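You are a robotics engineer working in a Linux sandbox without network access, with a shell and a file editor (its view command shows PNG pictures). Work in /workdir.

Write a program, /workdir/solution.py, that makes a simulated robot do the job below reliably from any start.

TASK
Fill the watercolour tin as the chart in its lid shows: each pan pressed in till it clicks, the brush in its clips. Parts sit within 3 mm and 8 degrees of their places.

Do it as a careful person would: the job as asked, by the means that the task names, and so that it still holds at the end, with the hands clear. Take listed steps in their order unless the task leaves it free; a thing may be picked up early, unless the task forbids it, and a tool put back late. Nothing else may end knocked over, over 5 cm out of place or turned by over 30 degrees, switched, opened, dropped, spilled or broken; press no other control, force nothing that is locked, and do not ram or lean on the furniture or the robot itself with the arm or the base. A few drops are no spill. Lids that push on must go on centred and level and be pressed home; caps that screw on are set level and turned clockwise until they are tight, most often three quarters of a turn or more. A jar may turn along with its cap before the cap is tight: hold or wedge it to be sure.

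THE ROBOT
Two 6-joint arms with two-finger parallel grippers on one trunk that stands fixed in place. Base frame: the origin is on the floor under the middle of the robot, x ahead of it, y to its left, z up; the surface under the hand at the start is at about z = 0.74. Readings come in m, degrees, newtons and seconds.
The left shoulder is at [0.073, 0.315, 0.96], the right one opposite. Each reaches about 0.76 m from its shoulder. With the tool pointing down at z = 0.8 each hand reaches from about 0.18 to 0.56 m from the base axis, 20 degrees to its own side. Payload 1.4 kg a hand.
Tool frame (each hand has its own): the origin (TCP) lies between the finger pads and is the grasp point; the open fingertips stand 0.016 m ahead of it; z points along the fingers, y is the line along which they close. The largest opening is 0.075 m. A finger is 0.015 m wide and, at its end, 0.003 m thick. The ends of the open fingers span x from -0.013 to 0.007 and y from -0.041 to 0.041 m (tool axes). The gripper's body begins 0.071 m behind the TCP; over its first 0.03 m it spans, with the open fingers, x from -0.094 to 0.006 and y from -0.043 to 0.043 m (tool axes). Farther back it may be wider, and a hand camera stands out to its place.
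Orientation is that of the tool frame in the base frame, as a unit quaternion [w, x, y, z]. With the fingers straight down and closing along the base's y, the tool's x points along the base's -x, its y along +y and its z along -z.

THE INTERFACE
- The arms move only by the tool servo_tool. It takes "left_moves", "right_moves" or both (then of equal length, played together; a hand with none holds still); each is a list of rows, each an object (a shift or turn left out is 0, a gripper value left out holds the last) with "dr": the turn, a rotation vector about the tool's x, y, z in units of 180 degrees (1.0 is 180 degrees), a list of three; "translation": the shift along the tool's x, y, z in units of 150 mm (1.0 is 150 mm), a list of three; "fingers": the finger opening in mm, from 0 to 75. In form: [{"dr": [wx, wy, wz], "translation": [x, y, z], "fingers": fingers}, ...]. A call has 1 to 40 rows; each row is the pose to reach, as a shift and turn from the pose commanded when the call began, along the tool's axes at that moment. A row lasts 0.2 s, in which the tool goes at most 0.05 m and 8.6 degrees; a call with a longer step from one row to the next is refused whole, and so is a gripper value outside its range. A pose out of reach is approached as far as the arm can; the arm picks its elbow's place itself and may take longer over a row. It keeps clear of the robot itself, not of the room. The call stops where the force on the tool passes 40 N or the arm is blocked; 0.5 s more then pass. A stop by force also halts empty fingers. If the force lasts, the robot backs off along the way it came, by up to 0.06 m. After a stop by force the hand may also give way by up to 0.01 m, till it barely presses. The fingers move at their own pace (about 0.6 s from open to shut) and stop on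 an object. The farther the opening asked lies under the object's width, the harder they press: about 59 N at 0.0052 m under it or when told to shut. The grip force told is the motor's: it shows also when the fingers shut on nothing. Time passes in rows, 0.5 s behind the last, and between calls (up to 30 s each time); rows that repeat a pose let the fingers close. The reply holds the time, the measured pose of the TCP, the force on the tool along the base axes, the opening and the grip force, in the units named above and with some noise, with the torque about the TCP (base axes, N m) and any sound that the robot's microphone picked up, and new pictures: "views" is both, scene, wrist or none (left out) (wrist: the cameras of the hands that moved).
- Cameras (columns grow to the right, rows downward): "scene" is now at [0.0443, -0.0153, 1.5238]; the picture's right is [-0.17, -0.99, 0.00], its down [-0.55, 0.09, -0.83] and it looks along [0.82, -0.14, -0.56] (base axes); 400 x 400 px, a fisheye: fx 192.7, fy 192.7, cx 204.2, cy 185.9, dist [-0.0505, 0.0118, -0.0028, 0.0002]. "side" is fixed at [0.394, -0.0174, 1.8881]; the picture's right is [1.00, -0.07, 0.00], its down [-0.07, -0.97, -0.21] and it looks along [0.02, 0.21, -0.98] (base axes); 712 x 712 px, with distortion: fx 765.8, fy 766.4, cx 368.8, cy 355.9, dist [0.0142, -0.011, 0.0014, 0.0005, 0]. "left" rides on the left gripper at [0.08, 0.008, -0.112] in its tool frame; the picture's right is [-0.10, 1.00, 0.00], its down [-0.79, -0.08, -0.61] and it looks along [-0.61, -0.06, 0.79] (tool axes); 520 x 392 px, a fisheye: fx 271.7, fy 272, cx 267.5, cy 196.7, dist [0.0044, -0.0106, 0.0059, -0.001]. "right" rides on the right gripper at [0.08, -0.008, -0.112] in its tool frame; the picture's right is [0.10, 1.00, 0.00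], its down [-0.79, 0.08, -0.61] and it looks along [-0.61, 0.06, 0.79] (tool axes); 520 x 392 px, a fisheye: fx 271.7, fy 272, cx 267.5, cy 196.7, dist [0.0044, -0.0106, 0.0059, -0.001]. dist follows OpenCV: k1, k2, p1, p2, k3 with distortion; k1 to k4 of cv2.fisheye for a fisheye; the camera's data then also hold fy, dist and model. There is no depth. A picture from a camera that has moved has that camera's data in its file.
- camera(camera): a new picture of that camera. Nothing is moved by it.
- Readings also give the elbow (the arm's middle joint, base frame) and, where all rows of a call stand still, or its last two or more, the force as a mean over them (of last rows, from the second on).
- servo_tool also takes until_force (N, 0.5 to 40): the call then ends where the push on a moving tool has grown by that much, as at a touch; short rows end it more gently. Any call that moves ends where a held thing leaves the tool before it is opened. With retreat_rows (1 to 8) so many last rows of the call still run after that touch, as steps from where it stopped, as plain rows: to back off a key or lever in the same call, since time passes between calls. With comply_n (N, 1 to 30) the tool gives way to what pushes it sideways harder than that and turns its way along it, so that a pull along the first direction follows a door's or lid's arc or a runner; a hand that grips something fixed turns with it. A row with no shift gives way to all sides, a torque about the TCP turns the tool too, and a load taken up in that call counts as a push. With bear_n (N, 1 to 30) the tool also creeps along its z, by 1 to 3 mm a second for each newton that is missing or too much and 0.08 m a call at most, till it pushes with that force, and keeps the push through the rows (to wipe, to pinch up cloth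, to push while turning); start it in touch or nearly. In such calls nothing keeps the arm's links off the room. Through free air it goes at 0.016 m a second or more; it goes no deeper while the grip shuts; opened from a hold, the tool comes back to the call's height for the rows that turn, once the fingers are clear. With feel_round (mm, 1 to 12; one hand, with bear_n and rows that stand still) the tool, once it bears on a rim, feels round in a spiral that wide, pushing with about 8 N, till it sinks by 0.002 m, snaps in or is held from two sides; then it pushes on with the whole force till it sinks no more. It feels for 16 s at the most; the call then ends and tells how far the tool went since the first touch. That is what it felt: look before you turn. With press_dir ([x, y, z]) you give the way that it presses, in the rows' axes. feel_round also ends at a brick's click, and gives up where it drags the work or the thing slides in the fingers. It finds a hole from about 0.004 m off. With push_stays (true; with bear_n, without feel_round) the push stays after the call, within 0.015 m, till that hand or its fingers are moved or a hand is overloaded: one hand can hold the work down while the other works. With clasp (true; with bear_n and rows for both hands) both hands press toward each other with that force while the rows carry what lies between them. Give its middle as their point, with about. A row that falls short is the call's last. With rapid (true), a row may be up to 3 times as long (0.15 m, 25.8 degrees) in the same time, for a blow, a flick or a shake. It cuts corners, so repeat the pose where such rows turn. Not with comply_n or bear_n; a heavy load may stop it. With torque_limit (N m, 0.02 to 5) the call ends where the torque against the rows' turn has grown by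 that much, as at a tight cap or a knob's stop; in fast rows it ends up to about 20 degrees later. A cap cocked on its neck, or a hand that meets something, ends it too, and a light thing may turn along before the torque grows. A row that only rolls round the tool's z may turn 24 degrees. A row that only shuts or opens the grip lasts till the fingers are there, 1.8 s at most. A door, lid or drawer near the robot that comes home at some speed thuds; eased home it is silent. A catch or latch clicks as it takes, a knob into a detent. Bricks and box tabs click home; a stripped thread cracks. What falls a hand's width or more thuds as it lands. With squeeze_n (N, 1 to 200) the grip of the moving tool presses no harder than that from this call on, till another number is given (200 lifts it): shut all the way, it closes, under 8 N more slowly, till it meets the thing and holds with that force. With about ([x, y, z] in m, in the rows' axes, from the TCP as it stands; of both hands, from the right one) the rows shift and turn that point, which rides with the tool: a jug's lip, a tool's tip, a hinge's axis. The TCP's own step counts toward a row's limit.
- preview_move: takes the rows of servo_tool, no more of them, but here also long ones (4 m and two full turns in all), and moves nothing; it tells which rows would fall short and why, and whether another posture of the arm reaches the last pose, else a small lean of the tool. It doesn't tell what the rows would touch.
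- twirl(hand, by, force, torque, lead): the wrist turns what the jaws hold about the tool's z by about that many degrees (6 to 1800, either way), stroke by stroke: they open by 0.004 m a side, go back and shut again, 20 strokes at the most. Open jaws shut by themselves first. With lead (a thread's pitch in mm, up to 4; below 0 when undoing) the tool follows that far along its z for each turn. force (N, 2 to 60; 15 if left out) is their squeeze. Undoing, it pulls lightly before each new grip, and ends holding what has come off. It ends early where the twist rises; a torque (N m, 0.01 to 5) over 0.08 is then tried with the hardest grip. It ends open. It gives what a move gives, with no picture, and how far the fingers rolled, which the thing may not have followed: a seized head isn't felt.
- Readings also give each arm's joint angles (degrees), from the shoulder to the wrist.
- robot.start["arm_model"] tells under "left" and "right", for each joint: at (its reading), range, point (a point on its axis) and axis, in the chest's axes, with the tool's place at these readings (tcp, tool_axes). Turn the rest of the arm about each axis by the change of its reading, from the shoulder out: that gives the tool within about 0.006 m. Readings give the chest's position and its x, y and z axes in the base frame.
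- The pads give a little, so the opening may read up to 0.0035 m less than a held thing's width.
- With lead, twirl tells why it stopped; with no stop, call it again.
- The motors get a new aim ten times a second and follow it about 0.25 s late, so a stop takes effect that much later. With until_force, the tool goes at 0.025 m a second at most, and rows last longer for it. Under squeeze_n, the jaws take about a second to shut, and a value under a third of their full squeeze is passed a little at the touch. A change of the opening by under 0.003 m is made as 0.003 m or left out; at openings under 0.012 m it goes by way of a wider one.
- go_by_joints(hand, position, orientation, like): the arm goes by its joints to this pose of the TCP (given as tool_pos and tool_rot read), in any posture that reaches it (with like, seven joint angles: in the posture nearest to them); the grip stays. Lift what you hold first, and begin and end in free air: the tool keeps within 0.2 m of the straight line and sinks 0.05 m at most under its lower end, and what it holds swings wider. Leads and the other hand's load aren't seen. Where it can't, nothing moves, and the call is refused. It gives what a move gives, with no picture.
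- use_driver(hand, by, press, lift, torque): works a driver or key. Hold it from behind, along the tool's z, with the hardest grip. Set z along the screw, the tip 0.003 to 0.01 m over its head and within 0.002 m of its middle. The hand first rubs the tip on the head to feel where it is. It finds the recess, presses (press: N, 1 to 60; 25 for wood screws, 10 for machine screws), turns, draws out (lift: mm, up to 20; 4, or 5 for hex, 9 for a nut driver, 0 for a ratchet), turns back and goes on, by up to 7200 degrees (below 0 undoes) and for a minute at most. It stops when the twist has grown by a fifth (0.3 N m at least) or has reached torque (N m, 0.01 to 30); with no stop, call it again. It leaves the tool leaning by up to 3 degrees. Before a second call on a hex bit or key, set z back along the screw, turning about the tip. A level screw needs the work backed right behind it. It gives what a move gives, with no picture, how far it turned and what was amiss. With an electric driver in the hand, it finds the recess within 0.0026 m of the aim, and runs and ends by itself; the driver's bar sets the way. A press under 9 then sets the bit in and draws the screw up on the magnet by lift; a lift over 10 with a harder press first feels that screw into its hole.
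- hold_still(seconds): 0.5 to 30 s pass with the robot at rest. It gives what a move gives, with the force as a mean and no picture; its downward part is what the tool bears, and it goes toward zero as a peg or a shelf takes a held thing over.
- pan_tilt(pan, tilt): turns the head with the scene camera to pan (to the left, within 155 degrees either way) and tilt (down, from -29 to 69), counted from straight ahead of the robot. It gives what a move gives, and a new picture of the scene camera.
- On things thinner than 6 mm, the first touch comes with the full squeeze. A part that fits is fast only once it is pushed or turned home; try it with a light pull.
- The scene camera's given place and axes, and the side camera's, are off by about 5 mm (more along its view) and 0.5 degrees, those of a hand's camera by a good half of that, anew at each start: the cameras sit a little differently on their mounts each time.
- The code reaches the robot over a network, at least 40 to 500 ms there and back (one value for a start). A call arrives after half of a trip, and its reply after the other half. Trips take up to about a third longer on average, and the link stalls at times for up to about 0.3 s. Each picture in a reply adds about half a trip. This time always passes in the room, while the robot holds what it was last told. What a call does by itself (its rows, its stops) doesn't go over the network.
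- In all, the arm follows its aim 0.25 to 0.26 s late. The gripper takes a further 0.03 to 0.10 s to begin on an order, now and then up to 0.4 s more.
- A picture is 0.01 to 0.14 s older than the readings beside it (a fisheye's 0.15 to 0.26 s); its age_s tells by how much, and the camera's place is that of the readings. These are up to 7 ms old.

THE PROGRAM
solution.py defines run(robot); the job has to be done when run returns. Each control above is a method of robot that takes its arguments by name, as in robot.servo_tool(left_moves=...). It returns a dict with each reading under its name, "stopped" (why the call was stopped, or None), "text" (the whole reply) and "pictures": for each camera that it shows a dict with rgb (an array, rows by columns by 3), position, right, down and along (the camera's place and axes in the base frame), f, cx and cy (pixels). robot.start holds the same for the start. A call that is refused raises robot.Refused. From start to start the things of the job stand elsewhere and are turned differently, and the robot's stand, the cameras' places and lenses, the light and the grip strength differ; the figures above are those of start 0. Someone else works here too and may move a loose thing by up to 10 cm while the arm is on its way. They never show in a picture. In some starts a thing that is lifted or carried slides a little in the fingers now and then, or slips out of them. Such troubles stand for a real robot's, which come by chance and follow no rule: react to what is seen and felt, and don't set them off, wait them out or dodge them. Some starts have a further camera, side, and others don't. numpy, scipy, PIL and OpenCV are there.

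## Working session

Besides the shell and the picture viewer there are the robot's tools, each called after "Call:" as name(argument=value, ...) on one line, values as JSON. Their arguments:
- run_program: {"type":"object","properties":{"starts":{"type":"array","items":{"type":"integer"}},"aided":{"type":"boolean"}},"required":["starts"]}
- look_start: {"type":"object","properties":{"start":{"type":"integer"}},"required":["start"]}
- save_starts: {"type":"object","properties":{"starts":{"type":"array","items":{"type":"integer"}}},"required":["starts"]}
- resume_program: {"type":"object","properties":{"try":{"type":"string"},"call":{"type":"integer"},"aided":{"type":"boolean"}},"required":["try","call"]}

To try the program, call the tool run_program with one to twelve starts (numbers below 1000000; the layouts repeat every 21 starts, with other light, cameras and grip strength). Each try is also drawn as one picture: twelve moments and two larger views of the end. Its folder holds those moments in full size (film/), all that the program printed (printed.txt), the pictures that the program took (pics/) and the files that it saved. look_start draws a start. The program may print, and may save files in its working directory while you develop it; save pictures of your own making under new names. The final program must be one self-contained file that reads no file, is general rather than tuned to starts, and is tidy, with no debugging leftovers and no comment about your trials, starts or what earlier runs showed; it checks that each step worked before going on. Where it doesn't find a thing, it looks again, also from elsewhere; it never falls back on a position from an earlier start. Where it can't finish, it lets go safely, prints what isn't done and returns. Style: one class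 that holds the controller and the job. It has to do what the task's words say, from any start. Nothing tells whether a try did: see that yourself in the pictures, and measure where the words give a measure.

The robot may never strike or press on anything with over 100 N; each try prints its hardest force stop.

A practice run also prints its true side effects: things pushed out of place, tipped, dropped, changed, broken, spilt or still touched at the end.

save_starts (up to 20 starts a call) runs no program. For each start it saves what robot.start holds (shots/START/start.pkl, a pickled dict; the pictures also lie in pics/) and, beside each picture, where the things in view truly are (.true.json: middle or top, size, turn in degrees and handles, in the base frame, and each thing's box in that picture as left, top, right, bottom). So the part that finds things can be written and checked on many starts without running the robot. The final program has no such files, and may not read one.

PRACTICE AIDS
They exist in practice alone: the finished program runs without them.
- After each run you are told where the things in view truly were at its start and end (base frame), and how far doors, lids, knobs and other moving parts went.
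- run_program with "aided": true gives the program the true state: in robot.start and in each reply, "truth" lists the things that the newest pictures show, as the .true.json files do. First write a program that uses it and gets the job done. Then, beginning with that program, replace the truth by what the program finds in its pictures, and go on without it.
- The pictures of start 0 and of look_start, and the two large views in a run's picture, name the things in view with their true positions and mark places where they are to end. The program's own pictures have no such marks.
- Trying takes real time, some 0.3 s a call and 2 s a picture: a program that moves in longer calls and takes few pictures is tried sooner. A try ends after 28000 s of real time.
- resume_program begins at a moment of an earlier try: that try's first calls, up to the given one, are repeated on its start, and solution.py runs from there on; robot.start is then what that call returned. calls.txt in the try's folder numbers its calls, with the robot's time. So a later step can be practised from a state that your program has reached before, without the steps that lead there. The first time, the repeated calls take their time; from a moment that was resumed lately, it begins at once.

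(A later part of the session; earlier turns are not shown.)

```bash
cd /workdir; cp solution.py dev/v9/solution_050.py; sed -n 60,620p solution.py
```

```text
def apply(T, points):
    """Points (n, 3) through transform(s) T."""
    return np.asarray(points, float) @ np.swapaxes(T[..., :3, :3], -1, -2) + T[..., None, :3, 3]


def place(T):
    return T[..., :3, 3]


def norm(v):
    return np.linalg.norm(v, axis=-1)


def unit(v):
    return v / (norm(v)[..., None] + 1e-12)


def grid(*axes):
    """All combinations of the values given, one a row."""
    return np.stack(np.meshgrid(*axes, indexing="ij"), -1).reshape(-1, len(axes)).astype(float)


# ---------------------------------------------------------------- the arms

DOWN = frame(np.diag([-1, 1, -1]))
SHOULDER = {"left": (0.06, 0.3, 0), "right": (0.06, -0.3, 0)}
JOINT_SIGN = {"left": np.array([-1, 1, 1, 1, 1, 1]), "right": np.array([1, 1, 1, 1, -1, -1])}
JOINT_ZERO = np.array([0, 0, 90, 90, 90, 0])
JOINT_LOW = np.array([-100, -88, -64, -178, -88, -118]) * DEG
JOINT_HIGH = np.array([100, 118, 85, -2, 88, 118]) * DEG
STIFFNESS = np.array([80, 80, 80, 10, 10, 10])
GIVE = 0.00024  # how much lower the tool reads for each newton that it presses with
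PLAY = np.array([0.2, 0.05, 0.03, 0.13, 0.15, 0.09]) * DEG
DEAD_BAND = np.array([0.4, 1.3, 0.8, 1.0, 0.8, 0.8]) * DEG
RUN_UP = np.array([0, 0, 0, -0.8, 0.7, 0.7]) * DEG
FINEST_STEP = np.array([0.3, 0.2, 1, 0.09, 0.12, 0.3]) * DEG
HIP, UPPER_ARM, FOREARM, WRIST_DROP = 0.02, 0.264, (0.245, 0, 0.06), 0.074
WRIST_TO_TOOL = (0.044, 0, 0.1664)
STRAIGHT_ELBOW = -np.arctan2(FOREARM[0], FOREARM[2])
FINGERTIP = np.array([(0.0065, 0, 0.016), (-0.004, 0, 0.016)])


def forward(base, q):
    """Tool pose(s) for joint angles q."""
    T = base @ spin(2, q[..., 0]) @ shift((HIP, 0, 0)) @ spin(1, q[..., 1]) @ shift((0, 0, UPPER_ARM))
    T = T @ spin(1, q[..., 2]) @ shift(FOREARM) @ spin(1, q[..., 3]) @ shift((0, 0, -WRIST_DROP))
    return T @ spin(0, q[..., 4]) @ spin(2, q[..., 5]) @ DOWN @ shift(WRIST_TO_TOOL)


def backward(base, T):
    """Joint angles for tool pose(s) T; out of reach, the elbow lies beyond its limit."""
    wrist = inverse(base) @ T @ shift(np.negative(WRIST_TO_TOOL)) @ DOWN
    x, y, z = np.moveaxis(place(wrist), -1, 0)
    swing = np.arctan2(y, x)
    M = spin(2, -swing) @ wrist
    lean = np.arctan2(M[..., 0, 2], M[..., 2, 2])
    out, z = np.hypot(x, y) - HIP + WRIST_DROP * np.sin(lean), z + WRIST_DROP * np.cos(lean)
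    fore = np.hypot(FOREARM[0], FOREARM[2])
    bend = np.arccos(np.clip((out ** 2 + z ** 2 - UPPER_ARM ** 2 - fore ** 2) / (2 * UPPER_ARM * fore), -1, 1))
    lift = np.arctan2(out, z) - np.arctan2(fore * np.sin(bend), UPPER_ARM + fore * np.cos(bend))
    elbow = bend + STRAIGHT_ELBOW
    return np.stack([swing, lift, elbow, lean - lift - elbow, -np.arcsin(np.clip(M[..., 1, 2], -1, 1)),
                     np.arctan2(M[..., 1, 0], M[..., 1, 1])], -1)


def stretched(q, distance):
    """Joint angles that move the wrist this much farther from the shoulder."""
    half = (q[..., 2] - STRAIGHT_ELBOW) / 2
    change = np.arccos(np.minimum(np.cos(half) + distance / (2 * UPPER_ARM), 1)) - half
    return q + change[..., None] * (0, -0.98, 2, -1.02, 0, 0)


def shortfall(q, offset):
    """How much of an offset of the arm's base the wrist loses as the elbow nears full stretch."""
    half = (q[..., 2] - STRAIGHT_ELBOW) / 2
    along = np.sin(q[..., 1] + half) * (offset[..., 0] * np.cos(q[..., 0]) + offset[..., 1] * np.sin(q[..., 0]))
    return along ** 2 * np.cos(half) / (3.5 * UPPER_ARM * np.sin(half) ** 2 + 0.002)


def leeway(q):
    """How far joint angles stay from their limits."""
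    return np.minimum(q - JOINT_LOW, JOINT_HIGH - q).min(-1)


def rise(q, height):
    """Joint angles that lift the hand almost straight up, by turning the shoulder against the wrist."""
    wrist = 1j * UPPER_ARM * np.exp(-1j * q[..., 1]) + complex(*FOREARM[::2]) * np.exp(-1j * (q[..., 1] + q[..., 2]))
    angle = np.arcsin(np.clip((wrist.imag + height) / np.abs(wrist), -0.9, 0.9)) - np.angle(wrist)
    return np.clip(q + angle[..., None] * (0, -1, 0, 1, 0, 0), JOINT_LOW + 3 * DEG, JOINT_HIGH - 3 * DEG)


def usual_lag(q):
    """How far each joint's aim lies from the joint while it turns backwards (first row) and forwards."""
    reach = norm(place(forward(np.eye(4), q))[:2])
    return (np.outer((-1, 1), (0.6, 0.9 + 2.1 * reach, 0.85, 1.35, 1.3, 1.0)) - (0, 0.35, 0.3, 0, 0, 0)) * DEG


def jacobian(base, q):
    """How the tool point moves with each joint."""
    points = place(forward(base, q[..., None, :] + np.vstack([np.zeros(6), 1e-5 * np.eye(6)])))
    return np.swapaxes(points[..., 1:, :] - points[..., :1, :], -1, -2) / 1e-5


def hand_balls(gap):
    """The hand as balls in the tool frame: centres and radii."""
    balls = []
    for z in (0.016, 0.011, 0.004, -0.005, -0.016, -0.03, -0.045, -0.06):
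        thick = np.interp(-z, (-0.016, 0.01, 0.05), (0.0025, 0.0065, 0.02))
        back = z - 0.02
        for x in np.linspace(back + thick / 2, 0.0065 - thick / 2, 3 if z > 0.01 else 5):
            balls += [(x, side * (gap + thick) / 2, z - thick / 2, thick / 2 + 0.0004) for side in (-1, 1)]
    for z in np.arange(-0.058, 0, 0.006):
        outer = gap / 2 + np.interp(-z, (-0.016, 0.011, 0.04, 0.065), (0.0029, 0.0077, 0.0195, 0.008)) - 0.002
        balls += [(x, side * outer, z, 0.002) for x in (z - 0.019, 0.005) for side in (-1, 1)]
    balls += [(-0.097, y, -0.066, 0.01) for y in (-0.033, -0.011, 0.011, 0.033)]
    balls += [(x, y, -0.088, 0.019) for x in (-0.078, -0.055, -0.032, -0.009) for y in (-0.03, 0, 0.03)]
    balls += [(-0.044, 0, -0.125, 0.052), (-0.044, 0, -0.19, 0.06), (0.02, 0, -0.125, 0.012),
              (0.05, 0, -0.125, 0.012), (0.087, 0, -0.121, 0.024)]
    return np.array(balls)


def clearance(poses, balls, boxes):
    """The distance from each ball, carried at each pose, to the nearest of the boxes (pose, half size)."""
    centres = apply(poses, balls[:, :3])
    least = np.full(centres.shape[:-1], np.inf)
    for pose, half in boxes:
        outside = np.abs(apply(inverse(pose), centres)) - half
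        least = np.minimum(least, norm(np.maximum(outside, 0)))
    return least - balls[:, 3]


def pinches(yaws, pitches, depth):
    """Tool poses that pinch a thing at its middle from above, the fingertips reaching down to z = depth."""
    yaw, pitch = grid(yaws, pitches).T * DEG
    tools = spin(2, yaw) @ DOWN @ spin(1, -pitch) @ shift(np.outer(np.sin(pitch).clip(-0.3, 0.6), (-0.008, 0, 0)) - (-0.0005, 0, 0.0135))
    tips = apply(tools, FINGERTIP)[..., 2].min(1)
    return shift(np.outer(depth - tips, UP)) @ tools


def pokes(yaws, pitches, height):
    """Tool poses that put the lowest part of the fingertips on a thing's middle, at z = height."""
    yaw, pitch = grid(yaws, pitches).T * DEG
    tips = np.outer(np.clip(pitch / (10 * DEG), -1, 1), (0.005, 0, 0)) + (0.001, 0, 0.016)
    return shift(height * UP) @ spin(2, yaw) @ DOWN @ spin(1, -pitch) @ shift(-tips)


LID = shift((0, 0.046, 0.013)) @ spin(0, 68 * DEG)


def tin_boxes(tin, lid):
    """The tin's tray and lid as boxes, the lid this far from wide open."""
    return [(tin @ shift((0, 0, 0.0065)), np.array([0.103, 0.0465, 0.0065])),
            (tin @ LID @ spin(0, lid) @ shift((0, 0.047, -0.004)), np.array([0.103, 0.047, 0.005]))]


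# ---------------------------------------------------------------- pictures

LINEAR = ((np.arange(256) / 255) ** 2.2).astype(np.float32)
CAMERA_MOUNT = {"left": twist((-0.4966, -0.5474, 1.6017, 0.0801, 0.0078, -0.1108)),
                "right": twist((-0.5338, -0.4838, 1.4155, 0.08, -0.0079, -0.1115))}


def make_view(picture, pose):
    """A fisheye picture with its lens, its pose and the mask of pixels that show the room."""
    rgb = np.asarray(picture["rgb"], np.uint8)
    view = SimpleNamespace(rgb=rgb, pose=pose, focal=np.array([picture["f"], picture["fy"]]),
                           centre=np.array([picture["cx"], picture["cy"]]), dist=picture["dist"],
                           free=np.zeros(rgb.shape[:2], np.uint8))
    view.free[2:-2, 2:-2] = 1
    rows, columns = np.indices(rgb.shape[:2])
    view.free[np.hypot(columns - view.centre[0], rows - view.centre[1]) > 1.02 * view.focal[0]] = 0
    return view


def lens(view, angle):
    square = angle ** 2
    return 1 + square * np.polyval(view.dist[3::-1], square)


def pixels(view, points):
    """Where points given in the camera's frame show."""
    radius = np.hypot(points[..., 0], points[..., 1]) + 1e-12
    angle = np.minimum(np.arctan2(radius, points[..., 2]), 1.5)
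    return points[..., :2] * (angle * lens(view, angle) / radius)[..., None] * view.focal + view.centre


def rays(view, uv):
    """The directions of pixels in the camera's frame."""
    m = (uv - view.centre) / view.focal
    radius = angle = norm(m) + 1e-12
    for _ in range(5):
        angle = radius / lens(view, angle)
    return np.concatenate([m * (np.sin(angle) / radius)[..., None], np.cos(angle)[..., None]], -1)


def project(view, points):
    """Where points given in the base frame show."""
    return pixels(view, (points - place(view.pose)) @ view.pose[:3, :3])


def sample(image, uv, method=cv2.INTER_LINEAR):
    """The image at pixels uv (any shape); zero outside it."""
    flat = uv.reshape(-1, 2).astype(np.float32)
    padded = np.resize(flat, (len(flat) // 512 + 1, 512, 2))
    values = cv2.remap(image, padded, None, method).reshape((-1,) + image.shape[2:])
    return values[:len(flat)].reshape(uv.shape[:-1] + image.shape[2:])


def in_sight(view, uv):
    return sample(view.free, uv, cv2.INTER_NEAREST) > 0


def cover(view, points, grow=0):
    """Take the outline of points (camera frame) out of the view's free pixels."""
    hull = cv2.convexHull(np.round(pixels(view, points)).astype(np.int32))
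    cv2.fillConvexPoly(view.free, hull, 0)
    cv2.polylines(view.free, [hull], True, 0, 1 + 2 * grow)


def cover_boxes(view, boxes):
    """Mask boxes (pose in the base frame, half size)."""
    for pose, half in boxes:
        cover(view, apply(inverse(view.pose) @ pose, grid(*[np.linspace(-h, h, 2 + int(h / 0.02)) for h in half])), 1)


def cover_hand(view, mount, gap):
    """Mask the fingers and the gripper's body."""
    for side in (-1, 1):
        outline = [(x, side * (gap / 2 + y), z) for z, thick in ((0.016, 0.0025), (-0.01, 0.0075), (-0.058, 0.028))
                   for x in (z - 0.02, 0.0065) for y in (0, thick)]
        cover(view, apply(inverse(mount), outline[:8]), 2)
        cover(view, apply(inverse(mount), outline[4:]), 2)
    cover(view, apply(inverse(mount), grid((-0.094, 0.008), (-0.06, 0, 0.06), (-0.066, -0.1))), 4)


def hidden(eye, points, boxes):
    """Which points lie behind one of the boxes as seen from the eye."""
    behind = np.zeros(len(points), bool)
    for pose, half in boxes:
        start, ends = apply(inverse(pose), [eye])[0], apply(inverse(pose), points)
        times = (np.array([-half, half])[:, None] - start) / (ends - start + 1e-12)
        enter, leave = times.min(0).max(-1), times.max(0).min(-1)
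        behind |= (enter < leave) & (enter < 0.995) & (leave > 0)
    return behind


def find_edges(image, uv, normals, reach):
    """The offset along each normal to the steepest rise of the image, and the rise's contrast."""
    steps = np.arange(-reach - 1.5, reach + 1.6, 0.5)
    along = normals[:, ::-1] * (-1, 1)
    lines = uv[:, None, None] + normals[:, None, None] * steps[:, None, None] + along[:, None, None] * [[-1], [0], [1]]
    profile = sample(image, lines, cv2.INTER_CUBIC).mean(2)
    rise, steps = profile[:, 2:] - profile[:, :-2], steps[1:-1]
    row = np.arange(len(uv))
    k = (rise * np.exp(-0.5 * (steps / reach) ** 2))[:, 2:-2].argmax(1) + 2
    before, peak, after = rise[row, k - 1], rise[row, k], rise[row, k + 1]
    offset = np.clip(0.5 * (before - after) / np.minimum(before - 2 * peak + after, -1e-9), -1, 1)
    return steps[k] + 0.5 * offset, peak / (profile[row, k + 1] + 0.01)


def edge_normals(view, pose, edges):
    """Pixels of edge points (point, tangent, bright side), and normals towards the bright side."""
    uv, ahead, bright = pixels(view, apply(pose, edges[0] + 1e-4 * np.array([0 * edges[1], edges[1], edges[2]])))
    normals = unit((ahead - uv)[:, ::-1] * (-1, 1))
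    return uv, normals * np.sign(((bright - uv) * normals).sum(-1))[:, None]


def edge_points(segments):
    """Points, tangents and bright sides along segments (start, end, bright side, count)."""
    rows = [(np.add(a, np.subtract(b, a) * (i + 0.5) / n), unit(np.subtract(b, a)), side)
            for a, b, side, n in segments for i in range(n)]
    return np.array(rows, float).transpose(1, 0, 2)


def least_squares(residuals, steps, spread, offset=0.0, scale=1.0, rounds=3):
    """Robust Gauss-Newton about zero, with a prior of the given spread about -offset."""
    x = np.zeros(len(steps))
    for _ in range(rounds):
        r = residuals(x + np.vstack([np.zeros(len(x)), np.diag(steps)]))
        slopes = (r[1:] - r[0]) / np.reshape(steps, (-1, 1))
        weighted = slopes / (scale ** 2 + r[0] ** 2)
        stiffness = weighted @ slopes.T + np.diag(1 / np.square(spread))
        tries = x - np.outer([0.5, 1, 2, 4], np.linalg.solve(stiffness, weighted @ r[0] + (x + offset) / np.square(spread)))
        costs = np.log1p((residuals(tries) / scale) ** 2).sum(1) + norm((tries + offset) / spread) ** 2
        x = tries[costs.argmin()]
    return x, stiffness


# ---------------------------------------------------------------- the tin

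FLOOR, WELL_Y, WELL_PITCH, CLIP_Y = 0.0054, 0.0085, 0.022, -0.03
WELL_X = (np.arange(8) - 3.5) * WELL_PITCH
CARD = LID @ shift((0, 0, -0.0059))
SQUARES = CARD @ shift(grid(WELL_X, [0.056], [0]))
WELLS = shift(grid(WELL_X, [WELL_Y], [0.011]))
CLIPS = shift((0, CLIP_Y, 0.012))
PAN_ROW = (shift((0, WELL_Y, 0.011)), np.array([0.088, 0.016, 0.007]))


def tin_edges(eye, lid):
    """The tin's borders between black and white that show from the eye (tin frame)."""
    tray, card, hinge = [], [], LID @ spin(0, lid)
    for s in (-1, 1):
        z = FLOOR if s * eye[0] < 0.1 else 0.013
        tray.append(((s * 0.1001, -0.037, z), (s * 0.1001, 0.037, z), (-s, 0, 0), 18))
        z = FLOOR if s * eye[1] < 0.043 else 0.013
        tray.append(((-0.094, s * 0.043, z), (0.094, s * 0.043, z), (0, -s, 0), 32))
        if s * eye[0] < 0.1:
            tray.append(((s * 0.103, -0.037, 0.013), (s * 0.103, 0.037, 0.013), (s, 0, 0), 8))
        if s * eye[0] < 0.09:
            card.append(((s * 0.0979, 0.012, 0), (s * 0.0979, 0.08, 0), (-s, 0, 0), 10))
        for x in WELL_X:
            u = 0.056 + s * 0.0159
            card.append(((x + s * 0.0097, 0.043, 0), (x + s * 0.0097, 0.069, 0), (s, 0, 0), 4))
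            card.append(((x - 0.007, u, 0), (x + 0.007, u, 0), (0, s, 0), 3))
    if eye[1] < 0.043:
        tray.append(((-0.094, -0.0463, 0.013), (0.094, -0.0463, 0.013), (0, -1, 0), 16))
    card.append(((-0.09, 0.0077, 0), (0.09, 0.0077, 0), (0, 1, 0), 16))
    edges = edge_points(tray)
    edges = edges[:, ~hidden(eye, edges[0], [PAN_ROW, (hinge @ shift((0, 0.052, -0.004)), np.array([0.106, 0.046, 0.008]))])]
    if unit(eye - place(SQUARES[3])) @ hinge[:3, 2] > 0.2:
        chart = edge_points(card) @ hinge[:3, :3].T
        chart[0] += place(hinge @ inverse(LID) @ CARD)
        edges = np.concatenate([edges, chart[:, ~hidden(eye, chart[0], [PAN_ROW])]], 1)
    return edges


def fit_tin(view, images, guess, angle):
    """Fit the tin's pose and its lid's angle. The fit is good if most edges match, and sure if those of an end do too."""
    start = pose = inverse(view.pose) @ guess
    lid = angle
    for reach in (7, 5, 3, 2, 1.5):
        edges = tin_edges(place(inverse(pose)), lid)
        uv, normals = edge_normals(view, pose, edges)
        shown = in_sight(view, uv) & in_sight(view, uv + 3 * normals) & in_sight(view, uv - 3 * normals)
        if shown.sum() < 30:
            return SimpleNamespace(pose=guess, shown=0, count=0, score=0, good=False, sure=False)
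        points, uv, normals = edges[0, shown], uv[shown], normals[shown]
        on_lid = points[:, 2] > 0.015
        offset, contrast = np.where(on_lid, *(find_edges(image, uv, normals, reach) for image in images))
        clear, swing = contrast > 0.12, np.cross((1, 0, 0), points - place(LID)) * on_lid[:, None]

        def residuals(x):
            moved = pixels(view, apply(pose @ twist(x[..., :6]), points + x[..., 6:, None] * swing)) - uv
            return ((moved * normals).sum(-1) - offset + 0.1)[..., clear]

        x, stiffness = least_squares(residuals, [1e-4] * 3 + [1e-5] * 3 + [1e-4], [0.03] * 3 + [0.01] * 3 + [0.02],
                                     np.r_[untwist(inverse(start) @ pose), lid - angle], reach / 4)
        misses = np.abs(residuals(x))
        pose, lid = pose @ twist(x[:6]), lid + x[6]
    good, ends = misses < 0.7, np.abs(points[:, 0]) > 0.1
    fit = SimpleNamespace(pose=view.pose @ pose, lid=lid, shown=len(points), count=good.sum(), stiffness=stiffness)
    fit.score = (np.sqrt(contrast[clear]) * np.exp(-(misses / 0.7) ** 2)).sum()
    fit.good = fit.count > max(0.6 * fit.shown, 40)
    fit.sure = fit.good and good[ends[clear]].sum() > max(0.5 * ends.sum(), 5)
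    return fit


def track_tin(view, guess, lid):
    """The best fit of the tin from a guess, and from around that if not all edges match at once.

    For the tray's edges thin bright lines are taken out of the picture, as its rim glints.
    """
    white = LINEAR[view.rgb.min(2)]
    images = [cv2.GaussianBlur(image, (0, 0), 0.7) for image in (white, cv2.morphologyEx(white, cv2.MORPH_OPEN, np.ones((5, 5))))]
    fit = fit_tin(view, images, guess, lid)
    if fit.count < 0.88 * fit.shown:
        others = [fit_tin(view, images, guess @ shift(step), lid) for step in grid((-0.004, 0, 0.004), (-0.003, 0, 0.003), [0])]
        fit = max(others, key=lambda other: other.score + 2 * (other.score == fit.score))
    return fit


# ---------------------------------------------------------------- the fingers

def finger_edges(gap):
    """The fingers' outline as their own camera sees it (tool frame)."""
    segments = []
    for s in (-1, 1):
        outer, inner = np.array([[(6.5, 2.9, 16), (6.5, 7.7, -11.2), (6.8, 19.5, -40)],
                                 [(-6.6, 0, 16), (-27.3, 0.5, -10), (-46.7, 2.1, -30)]]) * (1e-3, s * 1e-3, 1e-3)
        tip = np.array([(0.0065, s * 0.0009, 0.016), (0.0065, s * 0.002, 0.016)])
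        for line, side, count in ((outer, (0, s, 0), 8), (inner, (0, -s, 0), 6), (tip, (0, 0, 1), 3)):
            line = line + (0, s * gap / 2, 0)
            segments += [(a, b, side, count) for a, b in zip(line, line[1:])]
    return edge_points(segments)


def fit_mount(views, nominal):
    """Where the camera sits on the hand, from views of the fingers at different openings; and the share that fits."""
    images = [cv2.GaussianBlur(LINEAR[view.rgb].mean(2), (0, 0), 0.7) for view in views]
    start = pose = inverse(nominal)
    for reach in (7, 5, 3, 2, 1.5, 1.5):
        found = []
        for view, image in zip(views, images):
            edges = finger_edges(view.gap)
            uv, normals = edge_normals(view, pose, edges)
            offset, contrast = find_edges(image, uv, normals, reach)
            found.append((edges[0], uv + offset[:, None] * normals, normals, contrast > 0.2))
        points, uv, normals, clear = map(np.concatenate, zip(*found))

        def residuals(x):
            return ((pixels(views[0], apply(twist(x) @ pose, points)) - uv) * normals).sum(-1)[..., clear]

        x, _ = least_squares(residuals, [1e-4] * 3 + [1e-5] * 3, [0.005] * 3 + [0.002, 0.002, 0.003],
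                             untwist(pose @ inverse(start)), reach / 5)
        share = (np.abs(residuals(x)) < 0.4).sum() / len(points)
        pose = twist(x) @ pose
    return inverse(pose), share


# ---------------------------------------------------------------- colours

# Each material: its colour beside the table's wood, and its spread in saturation, hue and brightness.
MATERIALS = {
    "yellow": ((267, 219, 52), (0.09, 0.02, 0.25)),
    "orange": ((252, 148, 76), (0.075, 0.017, 0.15)),
    "red": ((220, 68, 60), (0.1, 0.025, 0.25)),
    "purple": ((125, 76, 154), (0.065, 0.025, 0.3)),
    "blue": ((66, 87, 170), (0.1, 0.025, 0.3)),
    "green": ((60, 137, 70), (0.1, 0.035, 0.3)),
    "brown": ((153, 95, 62), (0.055, 0.013, 0.17)),
    "black": ((62, 57, 50), (0.06, 0.025, 0.3)),
    "pink": ((266, 163, 188), (0.035, 0.018, 0.22)),
    "turquoise": ((62, 160, 150), (0.09, 0.025, 0.33)),
    "white": ((185, 171, 150), (0.05, 0.014, 0.33)),
    "wood": ((199, 160, 108), (0.028, 0.013, 0.35)),
}
NAMES = list(MATERIALS)
BLACK, WHITE, WOOD = map(NAMES.index, ("black", "white", "wood"))
SHADES, SPREADS = (np.array(column, np.float32) for column in zip(*MATERIALS.values()))
GROUND_LIGHT = {WOOD: SHADES[WOOD].sum(), WHITE: 600}
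VAGUENESS = np.log(SPREADS.prod(1) / SPREADS[WOOD].prod())
WORK_AREA = np.array([(0.26, -0.4), (0.66, 0.5)])


def tone(rgb):
    """Chroma (a complex number) and brightness of colours."""
    r, g, b = np.moveaxis(np.maximum(rgb, 0) + 8, -1, 0)
    return (r - g + 1j * (r + g - 2 * b) / 1.732) / (r + g + b), np.log(np.maximum(np.maximum(r, g), b))


def unlikeness(rgb, shades):
    """How unlike each material, of the shades given, colours are, as a negative log likelihood."""
    (chroma, level), (own_chroma, own_level) = tone(rgb[..., None, :]), tone(shades)
    off, level = (chroma - own_chroma) * np.exp(-1j * np.angle(own_chroma)), level - own_level
    level[..., BLACK] = np.maximum(level[..., BLACK], 0)
    square = (off.real / SPREADS[:, 0]) ** 2 + (off.imag / SPREADS[:, 1]) ** 2 + (level / SPREADS[:, 2]) ** 2
    return 5 * np.log1p(square / 7) + VAGUENESS


def lit(view, light=1.0):
    """The materials' shades in a view under this much light: bright ones bleach, and none exceeds the camera's range."""
    shades = SHADES * np.float32(light)
    return np.minimum(shades + np.maximum(shades[:, :2].mean(1, keepdims=True) - 243, 0), 255 * view.gain)


def material_costs(view, rgb, light=1.0):
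    """How unlike each material colours in a view are, allowing for overexposure."""
    costs, full = unlikeness(rgb, SHADES * np.float32(light)), rgb[..., 0] > 240 * view.gain[0]
    costs[full] = np.minimum(costs[full], unlikeness(rgb[full], lit(view, light)))
    return costs


def classify(view):
    """Add to the view the gain that gives the wood its usual colour, and each pixel's odds for each material."""
    points = grid(*np.linspace(*WORK_AREA, 50).T, [TABLE])
    uv = project(view, points)
    seen = in_sight(view, uv)
    near = np.argsort(norm(points[seen] - place(view.pose)))[:1200]
    colours = sample(view.rgb, uv[seen][near]).astype(np.float32)
    warm = colours[colours[:, 0] > 1.45 * colours[:, 2] + 10]
    view.gain = SHADES[WOOD] / np.median(warm, 0) if len(warm) > 20 else np.ones(3, np.float32)
    likely = np.exp(-material_costs(view, cv2.GaussianBlur(view.rgb * view.gain, (0, 0), 0.7)))
    view.odds = (255 * likely / (likely.sum(-1, keepdims=True) + 1e-4)).astype(np.uint8)


def evidence(view, materials):
    """A map from -1 to 1 of whether a pixel shows one of the materials; 0 where the view is masked."""
    return (view.odds[..., materials].sum(-1, dtype=np.float32) / 127.5 - 1) * view.free


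def far_edge(view):
    """How far ahead the table's wood ends."""
    ahead = np.arange(0.45, 0.75, 0.003)
    wood = sample(evidence(view, [WOOD]), project(view, grid(ahead, np.arange(-0.4, 0.45, 0.01), [TABLE])))
    wood = wood.reshape(len(ahead), -1).mean(1)
    return ahead[np.argmin(np.convolve(wood, [1, 1, 1, 0, -1, -1, -1], "valid")) + 3]


def cabinet_end(view, edge):
    """How far to the right the cabinet behind the table may reach."""
    across = np.arange(-0.4, 0.45, 0.01)
    wood = sample(evidence(view, [WOOD]), project(view, grid(edge + np.arange(0.015, 0.046, 0.005), across, [CABINET_TOP])))
    return across[np.argmax(wood.reshape(-1, len(across)).mean(0) > 0)] - 0.04


def paint_costs(view, poses):
    """How much worse than the best one each paint explains the patch at each pose, in the light that suits them best."""
    uv = project(view, apply(poses, grid((-0.004, 0, 0.004), (-0.003, 0, 0.003), [0])))
    patches, shown = np.median(sample(view.rgb, uv), 1) * view.gain, in_sight(view, uv).all(1, keepdims=True)
    options = [(unlikeness(patches, lit(view, light)) - VAGUENESS)[:, :WHITE] * shown for light in np.geomspace(0.35, 3, 16)]
    costs = min(options, key=lambda costs: costs[linear_sum_assignment(costs)].sum())
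    return np.minimum(costs - costs.min(1, keepdims=True), 8)


def search_tin(view, edge, count=4):
    """The poses on the table, short of its far edge, at which a tin would best explain the colours in the view, best first."""
    border = lambda x, y, z: np.vstack([grid(np.linspace(-x, x, 9), (-y, y), [z]),
                                        grid((-x, x), np.linspace(-y, y, 5)[1:-1], [z])])
    outside = border(0.113, 0.056, 0.006)
    parts = [grid(np.linspace(-0.092, 0.092, 8), (-0.035, -0.018, 0.034), [FLOOR]),
             grid(WELL_X, [WELL_Y], [FLOOR]), border(0.1015, 0.0445, 0.012), outside[outside[:, 1] < 0.05],
             apply(CARD, grid(np.linspace(-0.09, 0.09, 7), (0.015, 0.033, 0.08), [0])), place(SQUARES)]
    solid, paint = list(range(WOOD)), list(range(WHITE))
    maps = {side: [evidence(view, m) for m in materials] for side, materials in (
        (True, ([WHITE], solid, solid, [WOOD], [WHITE], paint)),
        (False, ([WHITE, BLACK], solid, solid, [WOOD], [BLACK], [BLACK])))}

    def score(places, blur):
        poses = shift(places * (1, 1, 0) + TABLE * UP) @ spin(2, places[:, 2])
        card = poses @ CARD
        facing = (unit(place(view.pose) - place(card)) * card[:, :3, 2]).sum(1)
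        sums = np.zeros((len(parts), len(places)))
        for side, images in maps.items():
            these = (facing > 0) == side
            seen = (inverse(view.pose) @ poses[these]).astype(np.float32)
            for row, points, image in zip(sums, parts, images):
                row[these] = sample(cv2.GaussianBlur(image, (0, 0), blur), pixels(view, apply(seen, points))).sum(1)
        return poses, sums[:4].sum(0) + sums[4:].sum(0) * np.minimum(2 * np.abs(facing), 1)

    per_metre = view.focal[0] / (place(view.pose)[2] - TABLE)
    places = grid(np.arange(0.28, 0.63, 0.016), np.arange(-0.28, 0.29, 0.016), np.arange(0, 360, 12) * DEG)
    places = places[places[:, 0] + 0.103 * np.abs(np.cos(places[:, 2])) + 0.046 * np.abs(np.sin(places[:, 2])) < edge]
    total, best = score(places, 0.005 * per_metre)[1], []
    for _ in range(count):
        at = places[total.argmax()]
        total[(norm(places[:, :2] - at[:2]) < 0.05) & (np.cos(places[:, 2] - at[2]) > 0.7)] = -np.inf
        for size in (0.005, 0.0025, 0.0012):
            around = at + grid(*[range(-3, 4)] * 3) * (size, size, 10 * size)
            poses, near = score(around, 0.5 * size * per_metre)
            at = around[near.argmax()]
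        best.append((near.max(), poses[near.argmax()]))
    return [pose for _, pose in sorted(best, key=lambda item: -item[0])]


# ---------------------------------------------------------------- the pans

PAN = np.array([0.0095, 0.015, 0.006])
BOARD = 0.008
CORNERS = grid((-1, 1), (-1, 1), (-1, 1))
FACES = np.array([[0, 1, 3, 2], [4, 6, 7, 5], [0, 4, 5, 1], [2, 3, 7, 6], [0, 2, 6, 4], [1, 5, 7, 3]])
PAN_BODY = CORNERS * (0.0094, 0.0149, 0.00525) - (0, 0, 0.00075)
PAN_PAINT = CORNERS * (0.0083, 0.0141, 0.00075) + (0, 0, 0.00525)
LEANS = np.array([(0, 0), (0, 20), (25, 0), (47, 0), (22, 16), (22, -16), (90, 0), (90, 18), (90, -18), (180, 0),
                  (0, 90)]) * DEG
BARE_TURNS = [*spin(1, np.array([180, 90, -90]) * DEG), *spin(2, np.pi / 2) @ spin(0, np.array([90, -90]) * DEG)]
ATTITUDES = (spin(2, np.arange(0, 360, 15) * DEG) @ (spin(0, LEANS[:, 1]) @ spin(1, LEANS[:, 0]))[:, None])
```

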